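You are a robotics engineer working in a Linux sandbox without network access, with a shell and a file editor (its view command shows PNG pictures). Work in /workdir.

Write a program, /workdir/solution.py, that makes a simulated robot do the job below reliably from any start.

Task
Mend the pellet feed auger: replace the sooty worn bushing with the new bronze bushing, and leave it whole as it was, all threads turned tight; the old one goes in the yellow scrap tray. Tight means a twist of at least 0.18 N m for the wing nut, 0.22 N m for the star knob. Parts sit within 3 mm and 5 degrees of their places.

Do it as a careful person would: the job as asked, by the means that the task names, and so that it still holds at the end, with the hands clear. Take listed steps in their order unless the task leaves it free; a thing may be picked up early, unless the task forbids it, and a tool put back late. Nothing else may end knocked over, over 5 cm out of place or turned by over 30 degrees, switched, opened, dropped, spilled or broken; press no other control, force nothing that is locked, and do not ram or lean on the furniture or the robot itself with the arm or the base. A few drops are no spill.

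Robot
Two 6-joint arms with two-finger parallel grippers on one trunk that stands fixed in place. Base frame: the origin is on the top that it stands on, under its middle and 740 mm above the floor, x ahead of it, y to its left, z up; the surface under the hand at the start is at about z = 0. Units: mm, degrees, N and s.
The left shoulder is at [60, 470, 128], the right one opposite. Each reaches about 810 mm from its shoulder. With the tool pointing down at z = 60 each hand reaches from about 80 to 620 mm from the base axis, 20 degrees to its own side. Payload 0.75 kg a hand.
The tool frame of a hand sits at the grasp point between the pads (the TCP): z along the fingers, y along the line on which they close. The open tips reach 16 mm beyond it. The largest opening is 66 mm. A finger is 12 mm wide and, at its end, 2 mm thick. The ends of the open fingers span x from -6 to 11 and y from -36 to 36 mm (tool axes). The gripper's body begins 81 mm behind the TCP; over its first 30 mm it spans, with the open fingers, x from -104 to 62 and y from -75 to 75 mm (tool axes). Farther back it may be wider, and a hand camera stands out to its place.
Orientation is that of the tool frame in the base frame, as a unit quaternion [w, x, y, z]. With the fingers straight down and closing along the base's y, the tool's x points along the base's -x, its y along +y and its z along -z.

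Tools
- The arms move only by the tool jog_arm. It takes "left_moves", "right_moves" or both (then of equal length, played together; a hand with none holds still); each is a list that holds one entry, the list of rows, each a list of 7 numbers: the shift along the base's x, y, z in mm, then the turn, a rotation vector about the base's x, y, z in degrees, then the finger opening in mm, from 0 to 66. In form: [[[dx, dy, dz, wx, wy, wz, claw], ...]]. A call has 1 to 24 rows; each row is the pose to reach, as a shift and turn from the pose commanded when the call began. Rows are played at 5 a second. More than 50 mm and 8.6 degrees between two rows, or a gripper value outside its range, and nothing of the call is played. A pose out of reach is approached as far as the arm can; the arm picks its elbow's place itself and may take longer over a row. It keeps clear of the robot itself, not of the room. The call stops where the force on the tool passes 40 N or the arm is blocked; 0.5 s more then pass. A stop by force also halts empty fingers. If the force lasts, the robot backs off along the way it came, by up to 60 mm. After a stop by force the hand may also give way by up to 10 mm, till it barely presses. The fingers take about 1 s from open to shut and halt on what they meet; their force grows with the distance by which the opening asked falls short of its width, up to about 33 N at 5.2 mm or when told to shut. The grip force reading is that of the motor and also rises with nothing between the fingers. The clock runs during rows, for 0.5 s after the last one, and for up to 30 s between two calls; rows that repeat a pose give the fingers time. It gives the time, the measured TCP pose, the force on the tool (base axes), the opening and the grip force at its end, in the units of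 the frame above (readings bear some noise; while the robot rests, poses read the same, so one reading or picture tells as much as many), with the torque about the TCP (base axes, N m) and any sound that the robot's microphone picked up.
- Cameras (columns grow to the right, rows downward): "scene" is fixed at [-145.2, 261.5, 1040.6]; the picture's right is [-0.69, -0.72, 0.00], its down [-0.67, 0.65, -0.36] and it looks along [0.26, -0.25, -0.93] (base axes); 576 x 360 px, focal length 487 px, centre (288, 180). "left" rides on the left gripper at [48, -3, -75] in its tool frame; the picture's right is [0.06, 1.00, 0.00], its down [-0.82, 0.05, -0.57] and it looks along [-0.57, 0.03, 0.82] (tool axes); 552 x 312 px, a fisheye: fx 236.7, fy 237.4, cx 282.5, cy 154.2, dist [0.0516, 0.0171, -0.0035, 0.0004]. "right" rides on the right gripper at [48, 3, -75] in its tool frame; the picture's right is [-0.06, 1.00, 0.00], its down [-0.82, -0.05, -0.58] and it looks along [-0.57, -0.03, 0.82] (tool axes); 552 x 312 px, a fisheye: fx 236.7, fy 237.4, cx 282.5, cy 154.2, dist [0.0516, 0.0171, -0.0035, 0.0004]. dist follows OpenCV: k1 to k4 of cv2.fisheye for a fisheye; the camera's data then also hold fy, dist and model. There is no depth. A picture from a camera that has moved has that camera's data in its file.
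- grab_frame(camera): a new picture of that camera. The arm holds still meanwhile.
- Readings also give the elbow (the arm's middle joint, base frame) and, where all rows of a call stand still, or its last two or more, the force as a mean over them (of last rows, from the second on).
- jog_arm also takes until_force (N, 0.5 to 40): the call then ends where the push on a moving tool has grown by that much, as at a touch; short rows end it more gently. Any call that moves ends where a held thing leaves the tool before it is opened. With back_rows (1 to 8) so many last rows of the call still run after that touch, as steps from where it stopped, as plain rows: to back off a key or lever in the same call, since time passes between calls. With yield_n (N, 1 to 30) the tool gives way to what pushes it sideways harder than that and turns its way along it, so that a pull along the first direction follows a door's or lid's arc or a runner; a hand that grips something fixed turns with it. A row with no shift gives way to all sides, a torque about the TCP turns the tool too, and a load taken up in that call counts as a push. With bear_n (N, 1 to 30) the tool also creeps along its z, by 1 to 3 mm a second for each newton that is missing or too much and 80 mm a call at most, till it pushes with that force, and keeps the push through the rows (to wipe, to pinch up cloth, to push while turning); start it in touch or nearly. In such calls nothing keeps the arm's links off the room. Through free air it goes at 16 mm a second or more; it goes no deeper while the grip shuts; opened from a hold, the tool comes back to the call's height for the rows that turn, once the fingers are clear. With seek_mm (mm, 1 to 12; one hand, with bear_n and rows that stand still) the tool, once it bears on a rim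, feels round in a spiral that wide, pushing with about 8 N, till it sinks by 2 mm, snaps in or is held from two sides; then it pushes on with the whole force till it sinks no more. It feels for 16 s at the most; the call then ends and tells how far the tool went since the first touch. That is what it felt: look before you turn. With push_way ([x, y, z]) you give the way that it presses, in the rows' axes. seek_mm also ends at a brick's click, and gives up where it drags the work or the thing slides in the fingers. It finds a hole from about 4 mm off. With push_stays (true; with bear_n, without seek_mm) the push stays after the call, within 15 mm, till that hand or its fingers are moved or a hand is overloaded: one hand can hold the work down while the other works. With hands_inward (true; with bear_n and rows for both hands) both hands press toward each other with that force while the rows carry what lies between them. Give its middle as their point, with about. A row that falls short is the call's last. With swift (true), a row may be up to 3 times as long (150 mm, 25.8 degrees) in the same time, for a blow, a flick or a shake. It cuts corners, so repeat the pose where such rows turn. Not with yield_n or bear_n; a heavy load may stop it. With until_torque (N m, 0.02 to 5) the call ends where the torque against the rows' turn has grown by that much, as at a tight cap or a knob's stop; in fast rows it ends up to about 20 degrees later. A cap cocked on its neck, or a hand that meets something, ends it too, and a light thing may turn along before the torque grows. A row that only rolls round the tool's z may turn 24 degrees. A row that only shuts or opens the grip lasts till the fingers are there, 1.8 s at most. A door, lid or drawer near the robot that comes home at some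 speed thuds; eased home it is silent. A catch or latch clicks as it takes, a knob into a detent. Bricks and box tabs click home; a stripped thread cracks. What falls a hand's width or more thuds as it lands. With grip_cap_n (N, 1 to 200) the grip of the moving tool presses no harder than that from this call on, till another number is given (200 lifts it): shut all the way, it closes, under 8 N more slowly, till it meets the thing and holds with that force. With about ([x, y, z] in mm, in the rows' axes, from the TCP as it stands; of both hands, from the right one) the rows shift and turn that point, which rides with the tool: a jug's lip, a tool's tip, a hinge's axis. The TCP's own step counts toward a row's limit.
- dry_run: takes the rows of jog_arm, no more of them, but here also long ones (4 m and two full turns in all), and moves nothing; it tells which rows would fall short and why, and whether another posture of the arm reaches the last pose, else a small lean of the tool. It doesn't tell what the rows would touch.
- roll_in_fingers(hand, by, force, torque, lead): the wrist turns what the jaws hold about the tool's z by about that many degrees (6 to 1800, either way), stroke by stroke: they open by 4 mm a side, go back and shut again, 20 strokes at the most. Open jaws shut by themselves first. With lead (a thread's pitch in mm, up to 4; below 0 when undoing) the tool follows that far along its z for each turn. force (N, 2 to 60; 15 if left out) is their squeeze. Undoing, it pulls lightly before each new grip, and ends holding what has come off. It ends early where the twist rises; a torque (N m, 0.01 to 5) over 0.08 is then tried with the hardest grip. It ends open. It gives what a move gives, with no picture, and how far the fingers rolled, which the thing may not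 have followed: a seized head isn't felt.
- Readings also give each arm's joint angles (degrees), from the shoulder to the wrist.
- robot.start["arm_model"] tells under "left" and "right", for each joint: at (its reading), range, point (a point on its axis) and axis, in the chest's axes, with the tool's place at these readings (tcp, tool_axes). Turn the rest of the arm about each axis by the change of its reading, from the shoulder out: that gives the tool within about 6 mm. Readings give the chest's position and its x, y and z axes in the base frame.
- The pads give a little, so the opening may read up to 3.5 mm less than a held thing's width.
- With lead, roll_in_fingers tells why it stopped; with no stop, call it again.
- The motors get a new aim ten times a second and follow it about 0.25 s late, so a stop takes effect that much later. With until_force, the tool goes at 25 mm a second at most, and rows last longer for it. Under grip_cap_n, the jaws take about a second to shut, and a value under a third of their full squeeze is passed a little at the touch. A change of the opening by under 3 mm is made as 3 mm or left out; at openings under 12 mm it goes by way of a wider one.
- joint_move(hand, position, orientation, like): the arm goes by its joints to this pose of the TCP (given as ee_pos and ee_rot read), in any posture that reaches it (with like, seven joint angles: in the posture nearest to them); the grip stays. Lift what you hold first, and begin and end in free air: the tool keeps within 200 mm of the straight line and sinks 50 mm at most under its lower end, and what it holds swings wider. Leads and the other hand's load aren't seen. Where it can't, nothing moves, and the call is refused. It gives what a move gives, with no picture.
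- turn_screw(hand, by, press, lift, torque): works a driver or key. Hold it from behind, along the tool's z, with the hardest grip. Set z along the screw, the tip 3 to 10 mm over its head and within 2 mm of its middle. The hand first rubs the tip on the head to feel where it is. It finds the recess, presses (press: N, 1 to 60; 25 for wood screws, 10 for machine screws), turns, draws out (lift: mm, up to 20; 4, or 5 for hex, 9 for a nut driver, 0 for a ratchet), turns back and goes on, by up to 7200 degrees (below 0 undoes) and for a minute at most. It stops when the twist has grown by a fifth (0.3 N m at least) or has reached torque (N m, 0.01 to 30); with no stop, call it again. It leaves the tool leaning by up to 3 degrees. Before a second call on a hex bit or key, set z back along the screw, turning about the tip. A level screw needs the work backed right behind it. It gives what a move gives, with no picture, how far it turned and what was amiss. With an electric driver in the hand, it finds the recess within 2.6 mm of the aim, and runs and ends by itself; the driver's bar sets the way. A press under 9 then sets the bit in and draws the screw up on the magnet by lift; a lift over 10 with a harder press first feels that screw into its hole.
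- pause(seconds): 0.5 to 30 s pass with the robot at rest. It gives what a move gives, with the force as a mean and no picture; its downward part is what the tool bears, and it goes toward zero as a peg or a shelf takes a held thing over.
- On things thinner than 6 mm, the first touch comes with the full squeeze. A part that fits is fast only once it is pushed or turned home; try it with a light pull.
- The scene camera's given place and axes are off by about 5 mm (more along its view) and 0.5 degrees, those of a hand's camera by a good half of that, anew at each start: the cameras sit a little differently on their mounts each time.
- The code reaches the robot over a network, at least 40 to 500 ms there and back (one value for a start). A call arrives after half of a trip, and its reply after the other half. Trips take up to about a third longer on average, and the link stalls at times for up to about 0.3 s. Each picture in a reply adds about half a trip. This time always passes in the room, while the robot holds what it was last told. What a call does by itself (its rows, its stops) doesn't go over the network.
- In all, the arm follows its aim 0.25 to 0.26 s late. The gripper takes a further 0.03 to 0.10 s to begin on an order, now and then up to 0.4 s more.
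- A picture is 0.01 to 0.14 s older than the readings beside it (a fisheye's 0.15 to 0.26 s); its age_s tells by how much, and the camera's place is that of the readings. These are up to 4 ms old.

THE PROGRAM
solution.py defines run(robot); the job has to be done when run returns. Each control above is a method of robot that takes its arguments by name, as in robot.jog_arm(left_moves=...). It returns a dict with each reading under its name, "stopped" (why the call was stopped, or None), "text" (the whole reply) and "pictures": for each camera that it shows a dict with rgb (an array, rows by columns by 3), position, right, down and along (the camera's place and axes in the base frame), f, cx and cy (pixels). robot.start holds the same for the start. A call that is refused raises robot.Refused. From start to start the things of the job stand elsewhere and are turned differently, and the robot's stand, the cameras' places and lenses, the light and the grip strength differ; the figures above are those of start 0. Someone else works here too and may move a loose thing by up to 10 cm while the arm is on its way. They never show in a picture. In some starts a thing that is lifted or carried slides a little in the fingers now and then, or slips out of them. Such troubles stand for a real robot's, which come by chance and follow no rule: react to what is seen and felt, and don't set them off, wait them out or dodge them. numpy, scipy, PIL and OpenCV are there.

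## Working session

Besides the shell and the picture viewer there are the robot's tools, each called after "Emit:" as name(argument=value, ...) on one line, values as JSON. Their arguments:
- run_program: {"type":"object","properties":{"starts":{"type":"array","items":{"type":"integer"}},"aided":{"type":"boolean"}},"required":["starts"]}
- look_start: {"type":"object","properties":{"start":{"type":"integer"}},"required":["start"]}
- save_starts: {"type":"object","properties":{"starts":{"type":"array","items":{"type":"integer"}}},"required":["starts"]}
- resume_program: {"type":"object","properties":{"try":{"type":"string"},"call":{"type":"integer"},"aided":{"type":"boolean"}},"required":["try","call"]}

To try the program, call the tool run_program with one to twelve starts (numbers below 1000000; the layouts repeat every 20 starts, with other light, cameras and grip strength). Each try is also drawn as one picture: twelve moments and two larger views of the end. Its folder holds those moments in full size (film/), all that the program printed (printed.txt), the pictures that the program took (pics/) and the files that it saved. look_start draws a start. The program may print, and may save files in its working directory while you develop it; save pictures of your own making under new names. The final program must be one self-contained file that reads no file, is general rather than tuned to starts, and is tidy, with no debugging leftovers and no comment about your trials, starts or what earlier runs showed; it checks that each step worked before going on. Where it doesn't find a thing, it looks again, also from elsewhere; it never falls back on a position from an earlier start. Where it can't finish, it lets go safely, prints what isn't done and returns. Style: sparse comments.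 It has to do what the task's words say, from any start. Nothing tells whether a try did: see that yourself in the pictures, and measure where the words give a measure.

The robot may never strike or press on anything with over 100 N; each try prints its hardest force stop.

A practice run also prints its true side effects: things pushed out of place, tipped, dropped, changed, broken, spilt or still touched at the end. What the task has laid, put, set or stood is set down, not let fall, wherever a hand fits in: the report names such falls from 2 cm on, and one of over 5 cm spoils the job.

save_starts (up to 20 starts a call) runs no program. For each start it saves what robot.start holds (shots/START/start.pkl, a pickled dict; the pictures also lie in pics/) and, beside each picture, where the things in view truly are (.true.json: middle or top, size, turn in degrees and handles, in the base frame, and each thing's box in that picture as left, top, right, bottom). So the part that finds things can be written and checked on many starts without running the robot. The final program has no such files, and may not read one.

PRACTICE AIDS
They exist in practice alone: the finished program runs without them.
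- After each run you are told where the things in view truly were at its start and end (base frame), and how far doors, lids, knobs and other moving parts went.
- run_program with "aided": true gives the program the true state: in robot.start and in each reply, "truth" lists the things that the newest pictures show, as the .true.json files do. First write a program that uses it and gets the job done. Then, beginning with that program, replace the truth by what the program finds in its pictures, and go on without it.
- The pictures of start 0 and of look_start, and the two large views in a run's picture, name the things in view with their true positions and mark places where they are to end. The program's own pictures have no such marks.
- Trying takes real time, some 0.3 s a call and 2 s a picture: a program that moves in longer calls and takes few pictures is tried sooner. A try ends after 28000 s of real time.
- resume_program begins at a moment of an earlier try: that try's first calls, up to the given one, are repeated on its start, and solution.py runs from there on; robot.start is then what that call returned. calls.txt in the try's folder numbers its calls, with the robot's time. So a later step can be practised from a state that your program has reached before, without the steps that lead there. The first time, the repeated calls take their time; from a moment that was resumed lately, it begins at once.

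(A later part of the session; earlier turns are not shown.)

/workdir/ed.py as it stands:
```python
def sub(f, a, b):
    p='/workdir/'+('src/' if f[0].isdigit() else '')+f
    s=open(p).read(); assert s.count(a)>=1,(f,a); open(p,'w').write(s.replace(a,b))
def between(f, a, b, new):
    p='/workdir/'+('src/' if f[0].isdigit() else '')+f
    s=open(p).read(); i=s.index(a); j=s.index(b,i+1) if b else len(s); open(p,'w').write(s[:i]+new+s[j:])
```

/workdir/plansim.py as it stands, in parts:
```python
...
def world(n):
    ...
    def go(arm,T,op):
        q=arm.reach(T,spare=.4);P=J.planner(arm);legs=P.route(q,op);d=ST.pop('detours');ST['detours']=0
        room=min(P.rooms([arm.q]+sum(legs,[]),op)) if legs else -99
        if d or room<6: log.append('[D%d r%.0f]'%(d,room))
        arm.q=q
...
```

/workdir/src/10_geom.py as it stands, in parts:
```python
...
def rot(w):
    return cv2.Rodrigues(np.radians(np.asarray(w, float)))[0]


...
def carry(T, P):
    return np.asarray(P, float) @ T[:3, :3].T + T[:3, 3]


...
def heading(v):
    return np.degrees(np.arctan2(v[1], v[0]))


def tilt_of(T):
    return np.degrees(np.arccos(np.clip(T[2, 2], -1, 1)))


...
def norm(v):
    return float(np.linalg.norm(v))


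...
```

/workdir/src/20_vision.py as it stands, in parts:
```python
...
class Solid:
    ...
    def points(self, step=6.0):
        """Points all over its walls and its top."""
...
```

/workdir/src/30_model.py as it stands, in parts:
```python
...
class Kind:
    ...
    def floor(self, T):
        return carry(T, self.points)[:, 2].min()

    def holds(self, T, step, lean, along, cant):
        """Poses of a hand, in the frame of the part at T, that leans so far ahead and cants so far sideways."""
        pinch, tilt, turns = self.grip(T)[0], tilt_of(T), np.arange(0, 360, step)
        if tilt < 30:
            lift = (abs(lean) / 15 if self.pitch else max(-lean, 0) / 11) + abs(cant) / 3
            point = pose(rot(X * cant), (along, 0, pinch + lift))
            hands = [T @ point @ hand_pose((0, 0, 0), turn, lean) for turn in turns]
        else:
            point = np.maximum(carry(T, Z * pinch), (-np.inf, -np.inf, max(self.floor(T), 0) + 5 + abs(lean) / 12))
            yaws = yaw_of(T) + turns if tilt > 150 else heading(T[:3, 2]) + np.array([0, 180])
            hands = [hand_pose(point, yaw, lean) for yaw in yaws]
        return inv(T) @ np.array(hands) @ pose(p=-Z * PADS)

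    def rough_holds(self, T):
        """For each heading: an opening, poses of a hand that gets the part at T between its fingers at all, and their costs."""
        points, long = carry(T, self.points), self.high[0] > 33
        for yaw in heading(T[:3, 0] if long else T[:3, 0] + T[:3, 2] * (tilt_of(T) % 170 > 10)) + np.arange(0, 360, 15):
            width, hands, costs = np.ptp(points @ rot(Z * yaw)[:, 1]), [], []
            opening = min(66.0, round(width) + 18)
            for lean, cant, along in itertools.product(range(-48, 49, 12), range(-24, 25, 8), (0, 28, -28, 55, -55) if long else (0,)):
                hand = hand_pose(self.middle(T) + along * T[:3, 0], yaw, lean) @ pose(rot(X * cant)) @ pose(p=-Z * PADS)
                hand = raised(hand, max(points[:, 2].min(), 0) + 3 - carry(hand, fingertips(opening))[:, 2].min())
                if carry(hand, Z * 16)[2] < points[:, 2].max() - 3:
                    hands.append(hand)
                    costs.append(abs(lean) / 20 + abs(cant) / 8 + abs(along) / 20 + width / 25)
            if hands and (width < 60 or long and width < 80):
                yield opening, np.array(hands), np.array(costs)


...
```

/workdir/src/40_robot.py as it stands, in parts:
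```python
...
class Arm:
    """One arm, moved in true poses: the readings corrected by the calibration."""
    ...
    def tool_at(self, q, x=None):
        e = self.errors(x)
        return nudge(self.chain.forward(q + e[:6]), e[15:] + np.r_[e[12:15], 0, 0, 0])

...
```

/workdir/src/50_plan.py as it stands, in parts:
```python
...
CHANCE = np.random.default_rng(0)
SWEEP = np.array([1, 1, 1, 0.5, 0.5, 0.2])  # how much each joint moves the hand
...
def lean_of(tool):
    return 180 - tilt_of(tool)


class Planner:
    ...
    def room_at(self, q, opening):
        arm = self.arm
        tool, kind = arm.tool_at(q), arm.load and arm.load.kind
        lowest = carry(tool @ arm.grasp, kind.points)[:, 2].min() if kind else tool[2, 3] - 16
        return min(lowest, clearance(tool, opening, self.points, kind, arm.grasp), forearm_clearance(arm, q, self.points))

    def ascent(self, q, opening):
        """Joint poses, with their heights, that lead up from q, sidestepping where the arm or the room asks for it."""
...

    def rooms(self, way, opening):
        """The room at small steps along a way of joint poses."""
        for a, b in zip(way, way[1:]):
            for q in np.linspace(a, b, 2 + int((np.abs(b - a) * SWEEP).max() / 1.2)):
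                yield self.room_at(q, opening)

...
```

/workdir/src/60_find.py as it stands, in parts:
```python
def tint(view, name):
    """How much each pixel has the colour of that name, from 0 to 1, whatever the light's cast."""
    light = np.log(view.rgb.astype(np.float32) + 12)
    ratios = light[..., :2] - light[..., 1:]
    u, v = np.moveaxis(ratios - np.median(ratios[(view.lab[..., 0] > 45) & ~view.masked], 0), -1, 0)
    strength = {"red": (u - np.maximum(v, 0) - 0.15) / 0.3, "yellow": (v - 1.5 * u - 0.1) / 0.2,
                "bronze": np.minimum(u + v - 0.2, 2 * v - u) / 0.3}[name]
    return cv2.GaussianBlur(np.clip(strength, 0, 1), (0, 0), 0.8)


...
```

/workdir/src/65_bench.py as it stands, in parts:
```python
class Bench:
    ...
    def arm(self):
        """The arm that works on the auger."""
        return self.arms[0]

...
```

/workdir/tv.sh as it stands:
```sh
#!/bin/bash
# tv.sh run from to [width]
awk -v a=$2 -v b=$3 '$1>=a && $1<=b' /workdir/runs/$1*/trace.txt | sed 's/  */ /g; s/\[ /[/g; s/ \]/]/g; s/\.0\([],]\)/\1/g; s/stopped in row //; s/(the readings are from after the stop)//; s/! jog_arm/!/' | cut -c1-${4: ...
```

```bash
cd /workdir && cat > a.py <<'EOF'
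from ed import *
sub('30_model.py','''            point = np.maximum(carry(T, Z * pinch), (-np.inf, -np.inf, max(self.floor(T), 0) + 5 + abs(lean) / 12))
''','''            point, lowest = carry(T, Z * pinch), max(self.floor(T), 0) + 5 + abs(lean) / 12
            point[2] = point[2] if point[2] > lowest + 3 else lowest
''')
between('30_model.py','''        for yaw in heading(T[:3, 0] if long''','''            opening = min(66.0, round(width)''',
'''        for turn in range(0, 360, 15):
            yaw = heading(T[:3, 0] if long or tilt_of(T) % 170 < 10 else T[:3, 2]) + turn
            width, hands, costs = np.ptp(points @ rot(Z * yaw)[:, 1]), [], []
''')
sub('30_model.py',"max(points[:, 2].min(), 0) + 3 -","max(points[:, 2].min(), 0) + 1.5 -")
sub('30_model.py',"+ width / 25)","+ width / 25 + 1.5 * (turn % 90 > 0))")
EOF
python3 a.py; sed -n '/def rough_holds/,/^def fingertips/p' src/30_model.py; ./tv.sh 054_start192 542 613 170 | grep -v -e " mv " -e "auger True" | sed -E 's/moved \[[^]]*\] n [0-9]+ //; s/\[\(\[.*//; s/ t[0-9]+ / /' | tail -8;  ./tv.sh 054_start195 828 832
```

```text
    def rough_holds(self, T):
        """For each heading: an opening, poses of a hand that gets the part at T between its fingers at all, and their costs."""
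        points, long = carry(T, self.points), self.high[0] > 33
        for turn in range(0, 360, 15):
            yaw = heading(T[:3, 0] if long or tilt_of(T) % 170 < 10 else T[:3, 2]) + turn
            width, hands, costs = np.ptp(points @ rot(Z * yaw)[:, 1]), [], []
            opening = min(66.0, round(width) + 18)
            for lean, cant, along in itertools.product(range(-48, 49, 12), range(-24, 25, 8), (0, 28, -28, 55, -55) if long else (0,)):
                hand = hand_pose(self.middle(T) + along * T[:3, 0], yaw, lean) @ pose(rot(X * cant)) @ pose(p=-Z * PADS)
                hand = raised(hand, max(points[:, 2].min(), 0) + 1.5 - carry(hand, fingertips(opening))[:, 2].min())
                if carry(hand, Z * 16)[2] < points[:, 2].max() - 3:
                    hands.append(hand)
                    costs.append(abs(lean) / 20 + abs(cant) / 8 + abs(along) / 20 + width / 25 + 1.5 * (turn % 90 > 0))
            if hands and (width < 60 or long and width < 80):
                yield opening, np.array(hands), np.array(costs)


def fingertips(opening):
592 1062s pic 85 held bushing [13.6 -0.1 24.] y-0 T130 share 0.58 
592 1062s pic 85 held bushing [13.6 -0.1 25.6] y-0 T128 share 0.98 
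598 1069s pic 86 part bushing [262.1 -162.5 -0.3] y120 T0 share 0.91 
603 1084s pic 87 part bushing [262.3 -163.7 -0.5] y120 T0 share 0.97 
609 1091s shut new bushing 30.70
612 1094s pic 88 held bushing [-11.2 -0.3 27.4] y9 T157 share 0.76 
613 1096s ! ['6 (left hand): the held thing left the tool; ']
613 1096s MISHAP 7 the new bushing slipped out of the fingers
828 1629s pic 123 auger True 0.94 208 corr [-0. -0. -0.1 0. 0. -0.] at [189. 110.6 191.7] y60 t0
828 1629s pic 123 part gear [188.2 110.2 135.2] y90 t0 T0 moved [0.9 0.5 -0.8 -0. 0.1 0.1] n 3 share 0.96 [([185, 110, 143], 30, 0)]
828 1629s STEP 12 fit the star knob
828 1629s RESCUE star knob
829 1662s ! ['8 (left hand): the force on the tool passed its limit at 43 N ; ']
829 1662s mv [192.2 135.7 176.9] y19 t6 err [101.6 -157.1 37.9 -77. 8.7 -142.6] op 54.00 F [-0.2 -1.5 -4.6] tw 0.05
831 1665s ! ['4 (left hand): the force on the tool passed its limit at 40 N ; ']
831 1665s mv [197.3 137. 175.2] y7 t8 err [106.7 -155.8 36.1 -82.9 13.5 -152.1] op 58.70 F [-2.5 0.7 -6.] tw 0.05
831 1665s MISHAP 12 the arm finds no way to a pose
832 1666s mv [198.5 138.4 193.9] y7 t8 err [1.1 1.4 -1.3 0.6 0. 0.1] op 52.70 F [0.3 -1.3 -6.1] tw 0.00
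832 1666s RESCUE star knob
```

```bash
cd /workdir && cat > a.py <<'EOF'
from ed import *
between('50_plan.py','    def rooms(self, way, opening):','def tint(',
'''    def rooms(self, way, opening, ends):
        """The room at small steps along a way of joint poses, save where it is just leaving or nearing a cramped end."""
        for a, b in zip(way, way[1:]):
            for q in np.linspace(a, b, 2 + int((np.abs(b - a) * SWEEP).max() / 1.2)):
                room, p = self.room_at(q, opening), self.arm.tool_at(q)[:3, 3]
                yield room if all(room < least + norm(p - end) / 10 - 2 for end, least in ends) else np.inf

    def detour(self, goal, opening, ends, margin):
        """Legs that lead to the goal by two poses picked from a scatter around the way's ends, or None."""
        def free(*way):
            return all(room >= margin for room in self.rooms(way, opening, ends))

        def handy(q):
            tool = self.arm.tool_at(q)
            return lean_of(tool) < 50 and (np.abs(tool[:3, 3]) < (500, 560, 400)).all() and self.room_at(q, opening) > margin + 12

        start, scatter = self.arm.q, CHANCE.normal(size=(400, 6)) * (22, 10, 22, 15, 20, 25)
        firsts, lasts = ([q for q in np.clip([Arm.HOME, *(end + scatter)], *Arm.LIMITS.T) if handy(q) and free(end, q)] for end in (start, goal))
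        ways = sorted(([start, a, b, goal] for a in firsts for b in lasts), key=lambda way: np.linalg.norm(np.diff(way, axis=0) * SWEEP, axis=1).sum())
        return next(([[q] for q in way[1:]] for way in ways[:100] + ways[100::1 + len(ways) // 300] if free(*way[1:3])), None)

    def route(self, goal, opening):
        """Legs, each a list of joint poses, that lead to the goal over everything in between; none if there is no way."""
        start, wanted = self.arm.q, 20
        ends = [(self.arm.tool_at(q)[:3, 3], self.room_at(q, opening)) for q in (start, goal)]
        best = min(self.rooms([start, goal], opening, ends)), [[goal]]
        ascents = [] if best[0] >= wanted else [self.ascent(q, opening) for q in (start, goal)]
        for height, via in [*((height, []) for height in range(130, 371, 40)), (250, [Arm.HOME]), (370, [Arm.HOME])]:
            if best[0] >= wanted:
                break
            up, down = ([q for i, (z, q) in enumerate(way) if not i or z < height + 20] for way in ascents)
            room = min(self.rooms(up + via + down[::-1], opening, ends))
            if room > best[0] + 1:
                best = room, [leg for leg in (up[1:], via, down[-1:], down[-2::-1]) if leg]
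        for margin in (11, 5, 1):
            legs = best[1] if best[0] >= margin else self.detour(goal, opening, ends, margin)
            if legs:
                return legs
        return []


''')
sub('plansim.py',"P.rooms([arm.q]+sum(legs,[]),op)","P.rooms([arm.q]+sum(legs,[]),op,[])")
sub('plansim.py',"if d or room<6:","if d or room<4:")
EOF
python3 a.py; (timeout 570 python3 plansim.py 80 81 82 88 91 95 > /tmp/o1.txt 2>&1 &); timeout 560 python3 plansim.py 90 92 94 97 99 84 > /tmp/o2.txt 2>&1; sleep 40; cat /tmp/o1.txt /tmp/o2.txt | cut -c1-280
```

```text
80 55s -15/-12>220,280; 45/-12>80,240; 15/-12>240,360; 0/-6>320,500; [D1 r10] -90/36a0 [D1 r11]>280,-200; [D0 r5] 90/-42 [D0 r5]>136,-214; 75/-12; -60/36a0 [D0 r5]; [D0 r5] -0/-6 [D1 r11]; [D1 r10] -120/-12; -0/-12; -120/-12;
81 25s 166/12>200,-260; -44/-18>280,-320; 136/12>260,-200; -179/18>340,-240; -89/-30c-6a0>320,-420; 16/-42>109,170; 90/-18; 30/-30c-6a0; 30/18; 60/12; 45/-18; 150/12;
82 26s -46/-0>320,300; -46/-0>320,400; -46/-0>240,280; -31/-0>400,320; -91/-0a0>140,220; 14/-24>273,-147; -30/-6; -90/-0a0; -90/-0; -0/-0; -15/-0; -30/-0;
88 29s -61/-0>220,280; -61/-0>300,340; -61/-0>320,240; -31/-0>320,440; -91/-12a0>80,240; -91/-24>179,-155; -75/-0; 30/-12a0; 60/-0; -90/-0; 0/-0; -30/-0;
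91 65s -60/-0>220,280; -75/-0>280,360; -60/-0>320,460; -30/-0>140,260; [D1 r11] -90/12a0 [D1 r11]>300,-100; -90/-24>180,-171; -15/-12; -60/12a0; 90/-0 [D1 r10]; [D1 r11] -90/-0; -15/-0; -30/-0;
95 24s -59/-0>240,300; -74/-0>300,380; -59/-0>320,280; -29/-0>340,200; -89/-0a0>400,360; -59/-18>192,-140; -75/-0; -90/-0a0; -90/-0; -30/-0; -15/-0; -30/-0;
90 26s -45/-0>340,240; -60/-0>240,240; 90/-12>400,180; -45/-0>420,260; -90/-0a0>320,340; 0/24>154,-152; -15/-0; -0/-0a0; -30/-0; 30/-12; -60/-0; -30/-0;
92 52s 16/-12>200,280; 46/-24>40,240; -14/-18>120,280; 1/-6>200,220; 91/-12c6a0>320,520; -104/42 [D1 r11]>132,-203; 90/-12; -0/-12c6a0 [D1 r11]; [D1 r11] 90/-6; -0/-18; 15/-24; -120/-12;
94 34s -46/-0>260,240; -76/-0>160,240; -61/-0>280,320; -46/-0>360,360; -91/-0a0>320,440; -91/18>165,-123; -95/30; -0/-0a0; -0/-0; -30/-0; -75/-0; -30/-0;
97 40s -45/-0>220,280; -60/-0>320,440; -60/-0>260,360; -45/-0>440,460; -90/-0a0>520,440; -90/-24>179,-165; -160/-24 [D0 r6]; [D0 r-0] -90/-0a0; -0/-0; -90/-0; 0/-0; -0/-0;
99 22s -61/-0>220,280; -61/-0>300,340; -61/-0>300,240; -46/-0>320,440; -91/-0a0>400,360; 14/-24>171,-160; -105/-0; 90/-0a0; -0/-0; -30/-0; -30/-0; -30/-0;
84 33s -45/-0>280,300; -60/-0>200,260; -45/-0>280,380; -30/-0>200,-40; -90/-0a0>300,500; -120/-24>285,-147; -75/-0; -120/-0a0; -90/-0; 180/-0; 30/-0; -150/-0;Traceback (most recent call last):
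  File "/workdir/a.py", line 2, in <module>
    between('50_plan.py','    def rooms(self, way, opening):','def tint(',
    ~~~~~~~^^^^^^^^^^^^^^^^^^^^^^^^^^^^^^^^^^^^^^^^^^^^^^^^^^^^^^^^^^^^^^^
    '''    def rooms(self, way, opening, ends):
    ^^^^^^^^^^^^^^^^^^^^^^^^^^^^^^^^^^^^^^^^^^^
    ...<39 lines>...
    
    
    ''')
    ^^^^
  File "/workdir/ed.py", line 6, in between
    s=open(p).read(); i=s.index(a); j=s.index(b,i+1) if b else len(s); open(p,'w').write(s[:i]+new+s[j:])
                                      ~~~~~~~^^^^^^^
ValueError: substring not found
```

```bash
cd /workdir && cat a.py && cat ed.py && wc -l src/*.py && cat cfg.py build.sh
```

```text
from ed import *
between('50_plan.py','    def rooms(self, way, opening):','def tint(',
'''    def rooms(self, way, opening, ends):
        """The room at small steps along a way of joint poses, save where it is just leaving or nearing a cramped end."""
        for a, b in zip(way, way[1:]):
            for q in np.linspace(a, b, 2 + int((np.abs(b - a) * SWEEP).max() / 1.2)):
                room, p = self.room_at(q, opening), self.arm.tool_at(q)[:3, 3]
                yield room if all(room < least + norm(p - end) / 10 - 2 for end, least in ends) else np.inf

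    def detour(self, goal, opening, ends, margin):
        """Legs that lead to the goal by two poses picked from a scatter around the way's ends, or None."""
        def free(*way):
            return all(room >= margin for room in self.rooms(way, opening, ends))

        def handy(q):
            tool = self.arm.tool_at(q)
            return lean_of(tool) < 50 and (np.abs(tool[:3, 3]) < (500, 560, 400)).all() and self.room_at(q, opening) > margin + 12

        start, scatter = self.arm.q, CHANCE.normal(size=(400, 6)) * (22, 10, 22, 15, 20, 25)
        firsts, lasts = ([q for q in np.clip([Arm.HOME, *(end + scatter)], *Arm.LIMITS.T) if handy(q) and free(end, q)] for end in (start, goal))
        ways = sorted(([start, a, b, goal] for a in firsts for b in lasts), key=lambda way: np.linalg.norm(np.diff(way, axis=0) * SWEEP, axis=1).sum())
        return next(([[q] for q in way[1:]] for way in ways[:100] + ways[100::1 + len(ways) // 300] if free(*way[1:3])), None)

    def route(self, goal, opening):
        """Legs, each a list of joint poses, that lead to the goal over everything in between; none if there is no way."""
        start, wanted = self.arm.q, 20
        ends = [(self.arm.tool_at(q)[:3, 3], self.room_at(q, opening)) for q in (start, goal)]
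        best = min(self.rooms([start, goal], opening, ends)), [[goal]]
        ascents = [] if best[0] >= wanted else [self.ascent(q, opening) for q in (start, goal)]
        for height, via in [*((height, []) for height in range(130, 371, 40)), (250, [Arm.HOME]), (370, [Arm.HOME])]:
            if best[0] >= wanted:
                break
            up, down = ([q for i, (z, q) in enumerate(way) if not i or z < height + 20] for way in ascents)
            room = min(self.rooms(up + via + down[::-1], opening, ends))
            if room > best[0] + 1:
                best = room, [leg for leg in (up[1:], via, down[-1:], down[-2::-1]) if leg]
        for margin in (11, 5, 1):
            legs = best[1] if best[0] >= margin else self.detour(goal, opening, ends, margin)
            if legs:
                return legs
        return []


''')
sub('plansim.py',"P.rooms([arm.q]+sum(legs,[]),op)","P.rooms([arm.q]+sum(legs,[]),op,[])")
sub('plansim.py',"if d or room<6:","if d or room<4:")
def sub(f, a, b):
    p='/workdir/'+('src/' if f[0].isdigit() else '')+f
    s=open(p).read(); assert s.count(a)>=1,(f,a); open(p,'w').write(s.replace(a,b))
def between(f, a, b, new):
    p='/workdir/'+('src/' if f[0].isdigit() else '')+f
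    s=open(p).read(); i=s.index(a); j=s.index(b,i+1) if b else len(s); open(p,'w').write(s[:i]+new+s[j:])
   148 src/10_geom.py
   281 src/20_vision.py
   142 src/30_model.py
   309 src/40_robot.py
   199 src/50_plan.py
   142 src/60_find.py
   345 src/65_bench.py
   503 src/70_job.py
    11 src/80_run.py
  2080 total
CFG=dict(tries=5,drops=2)
#!/bin/bash
cd /workdir; cat src/*.py "$@" > solution.py; python3 -m py_compile solution.py && wc -l solution.py
```

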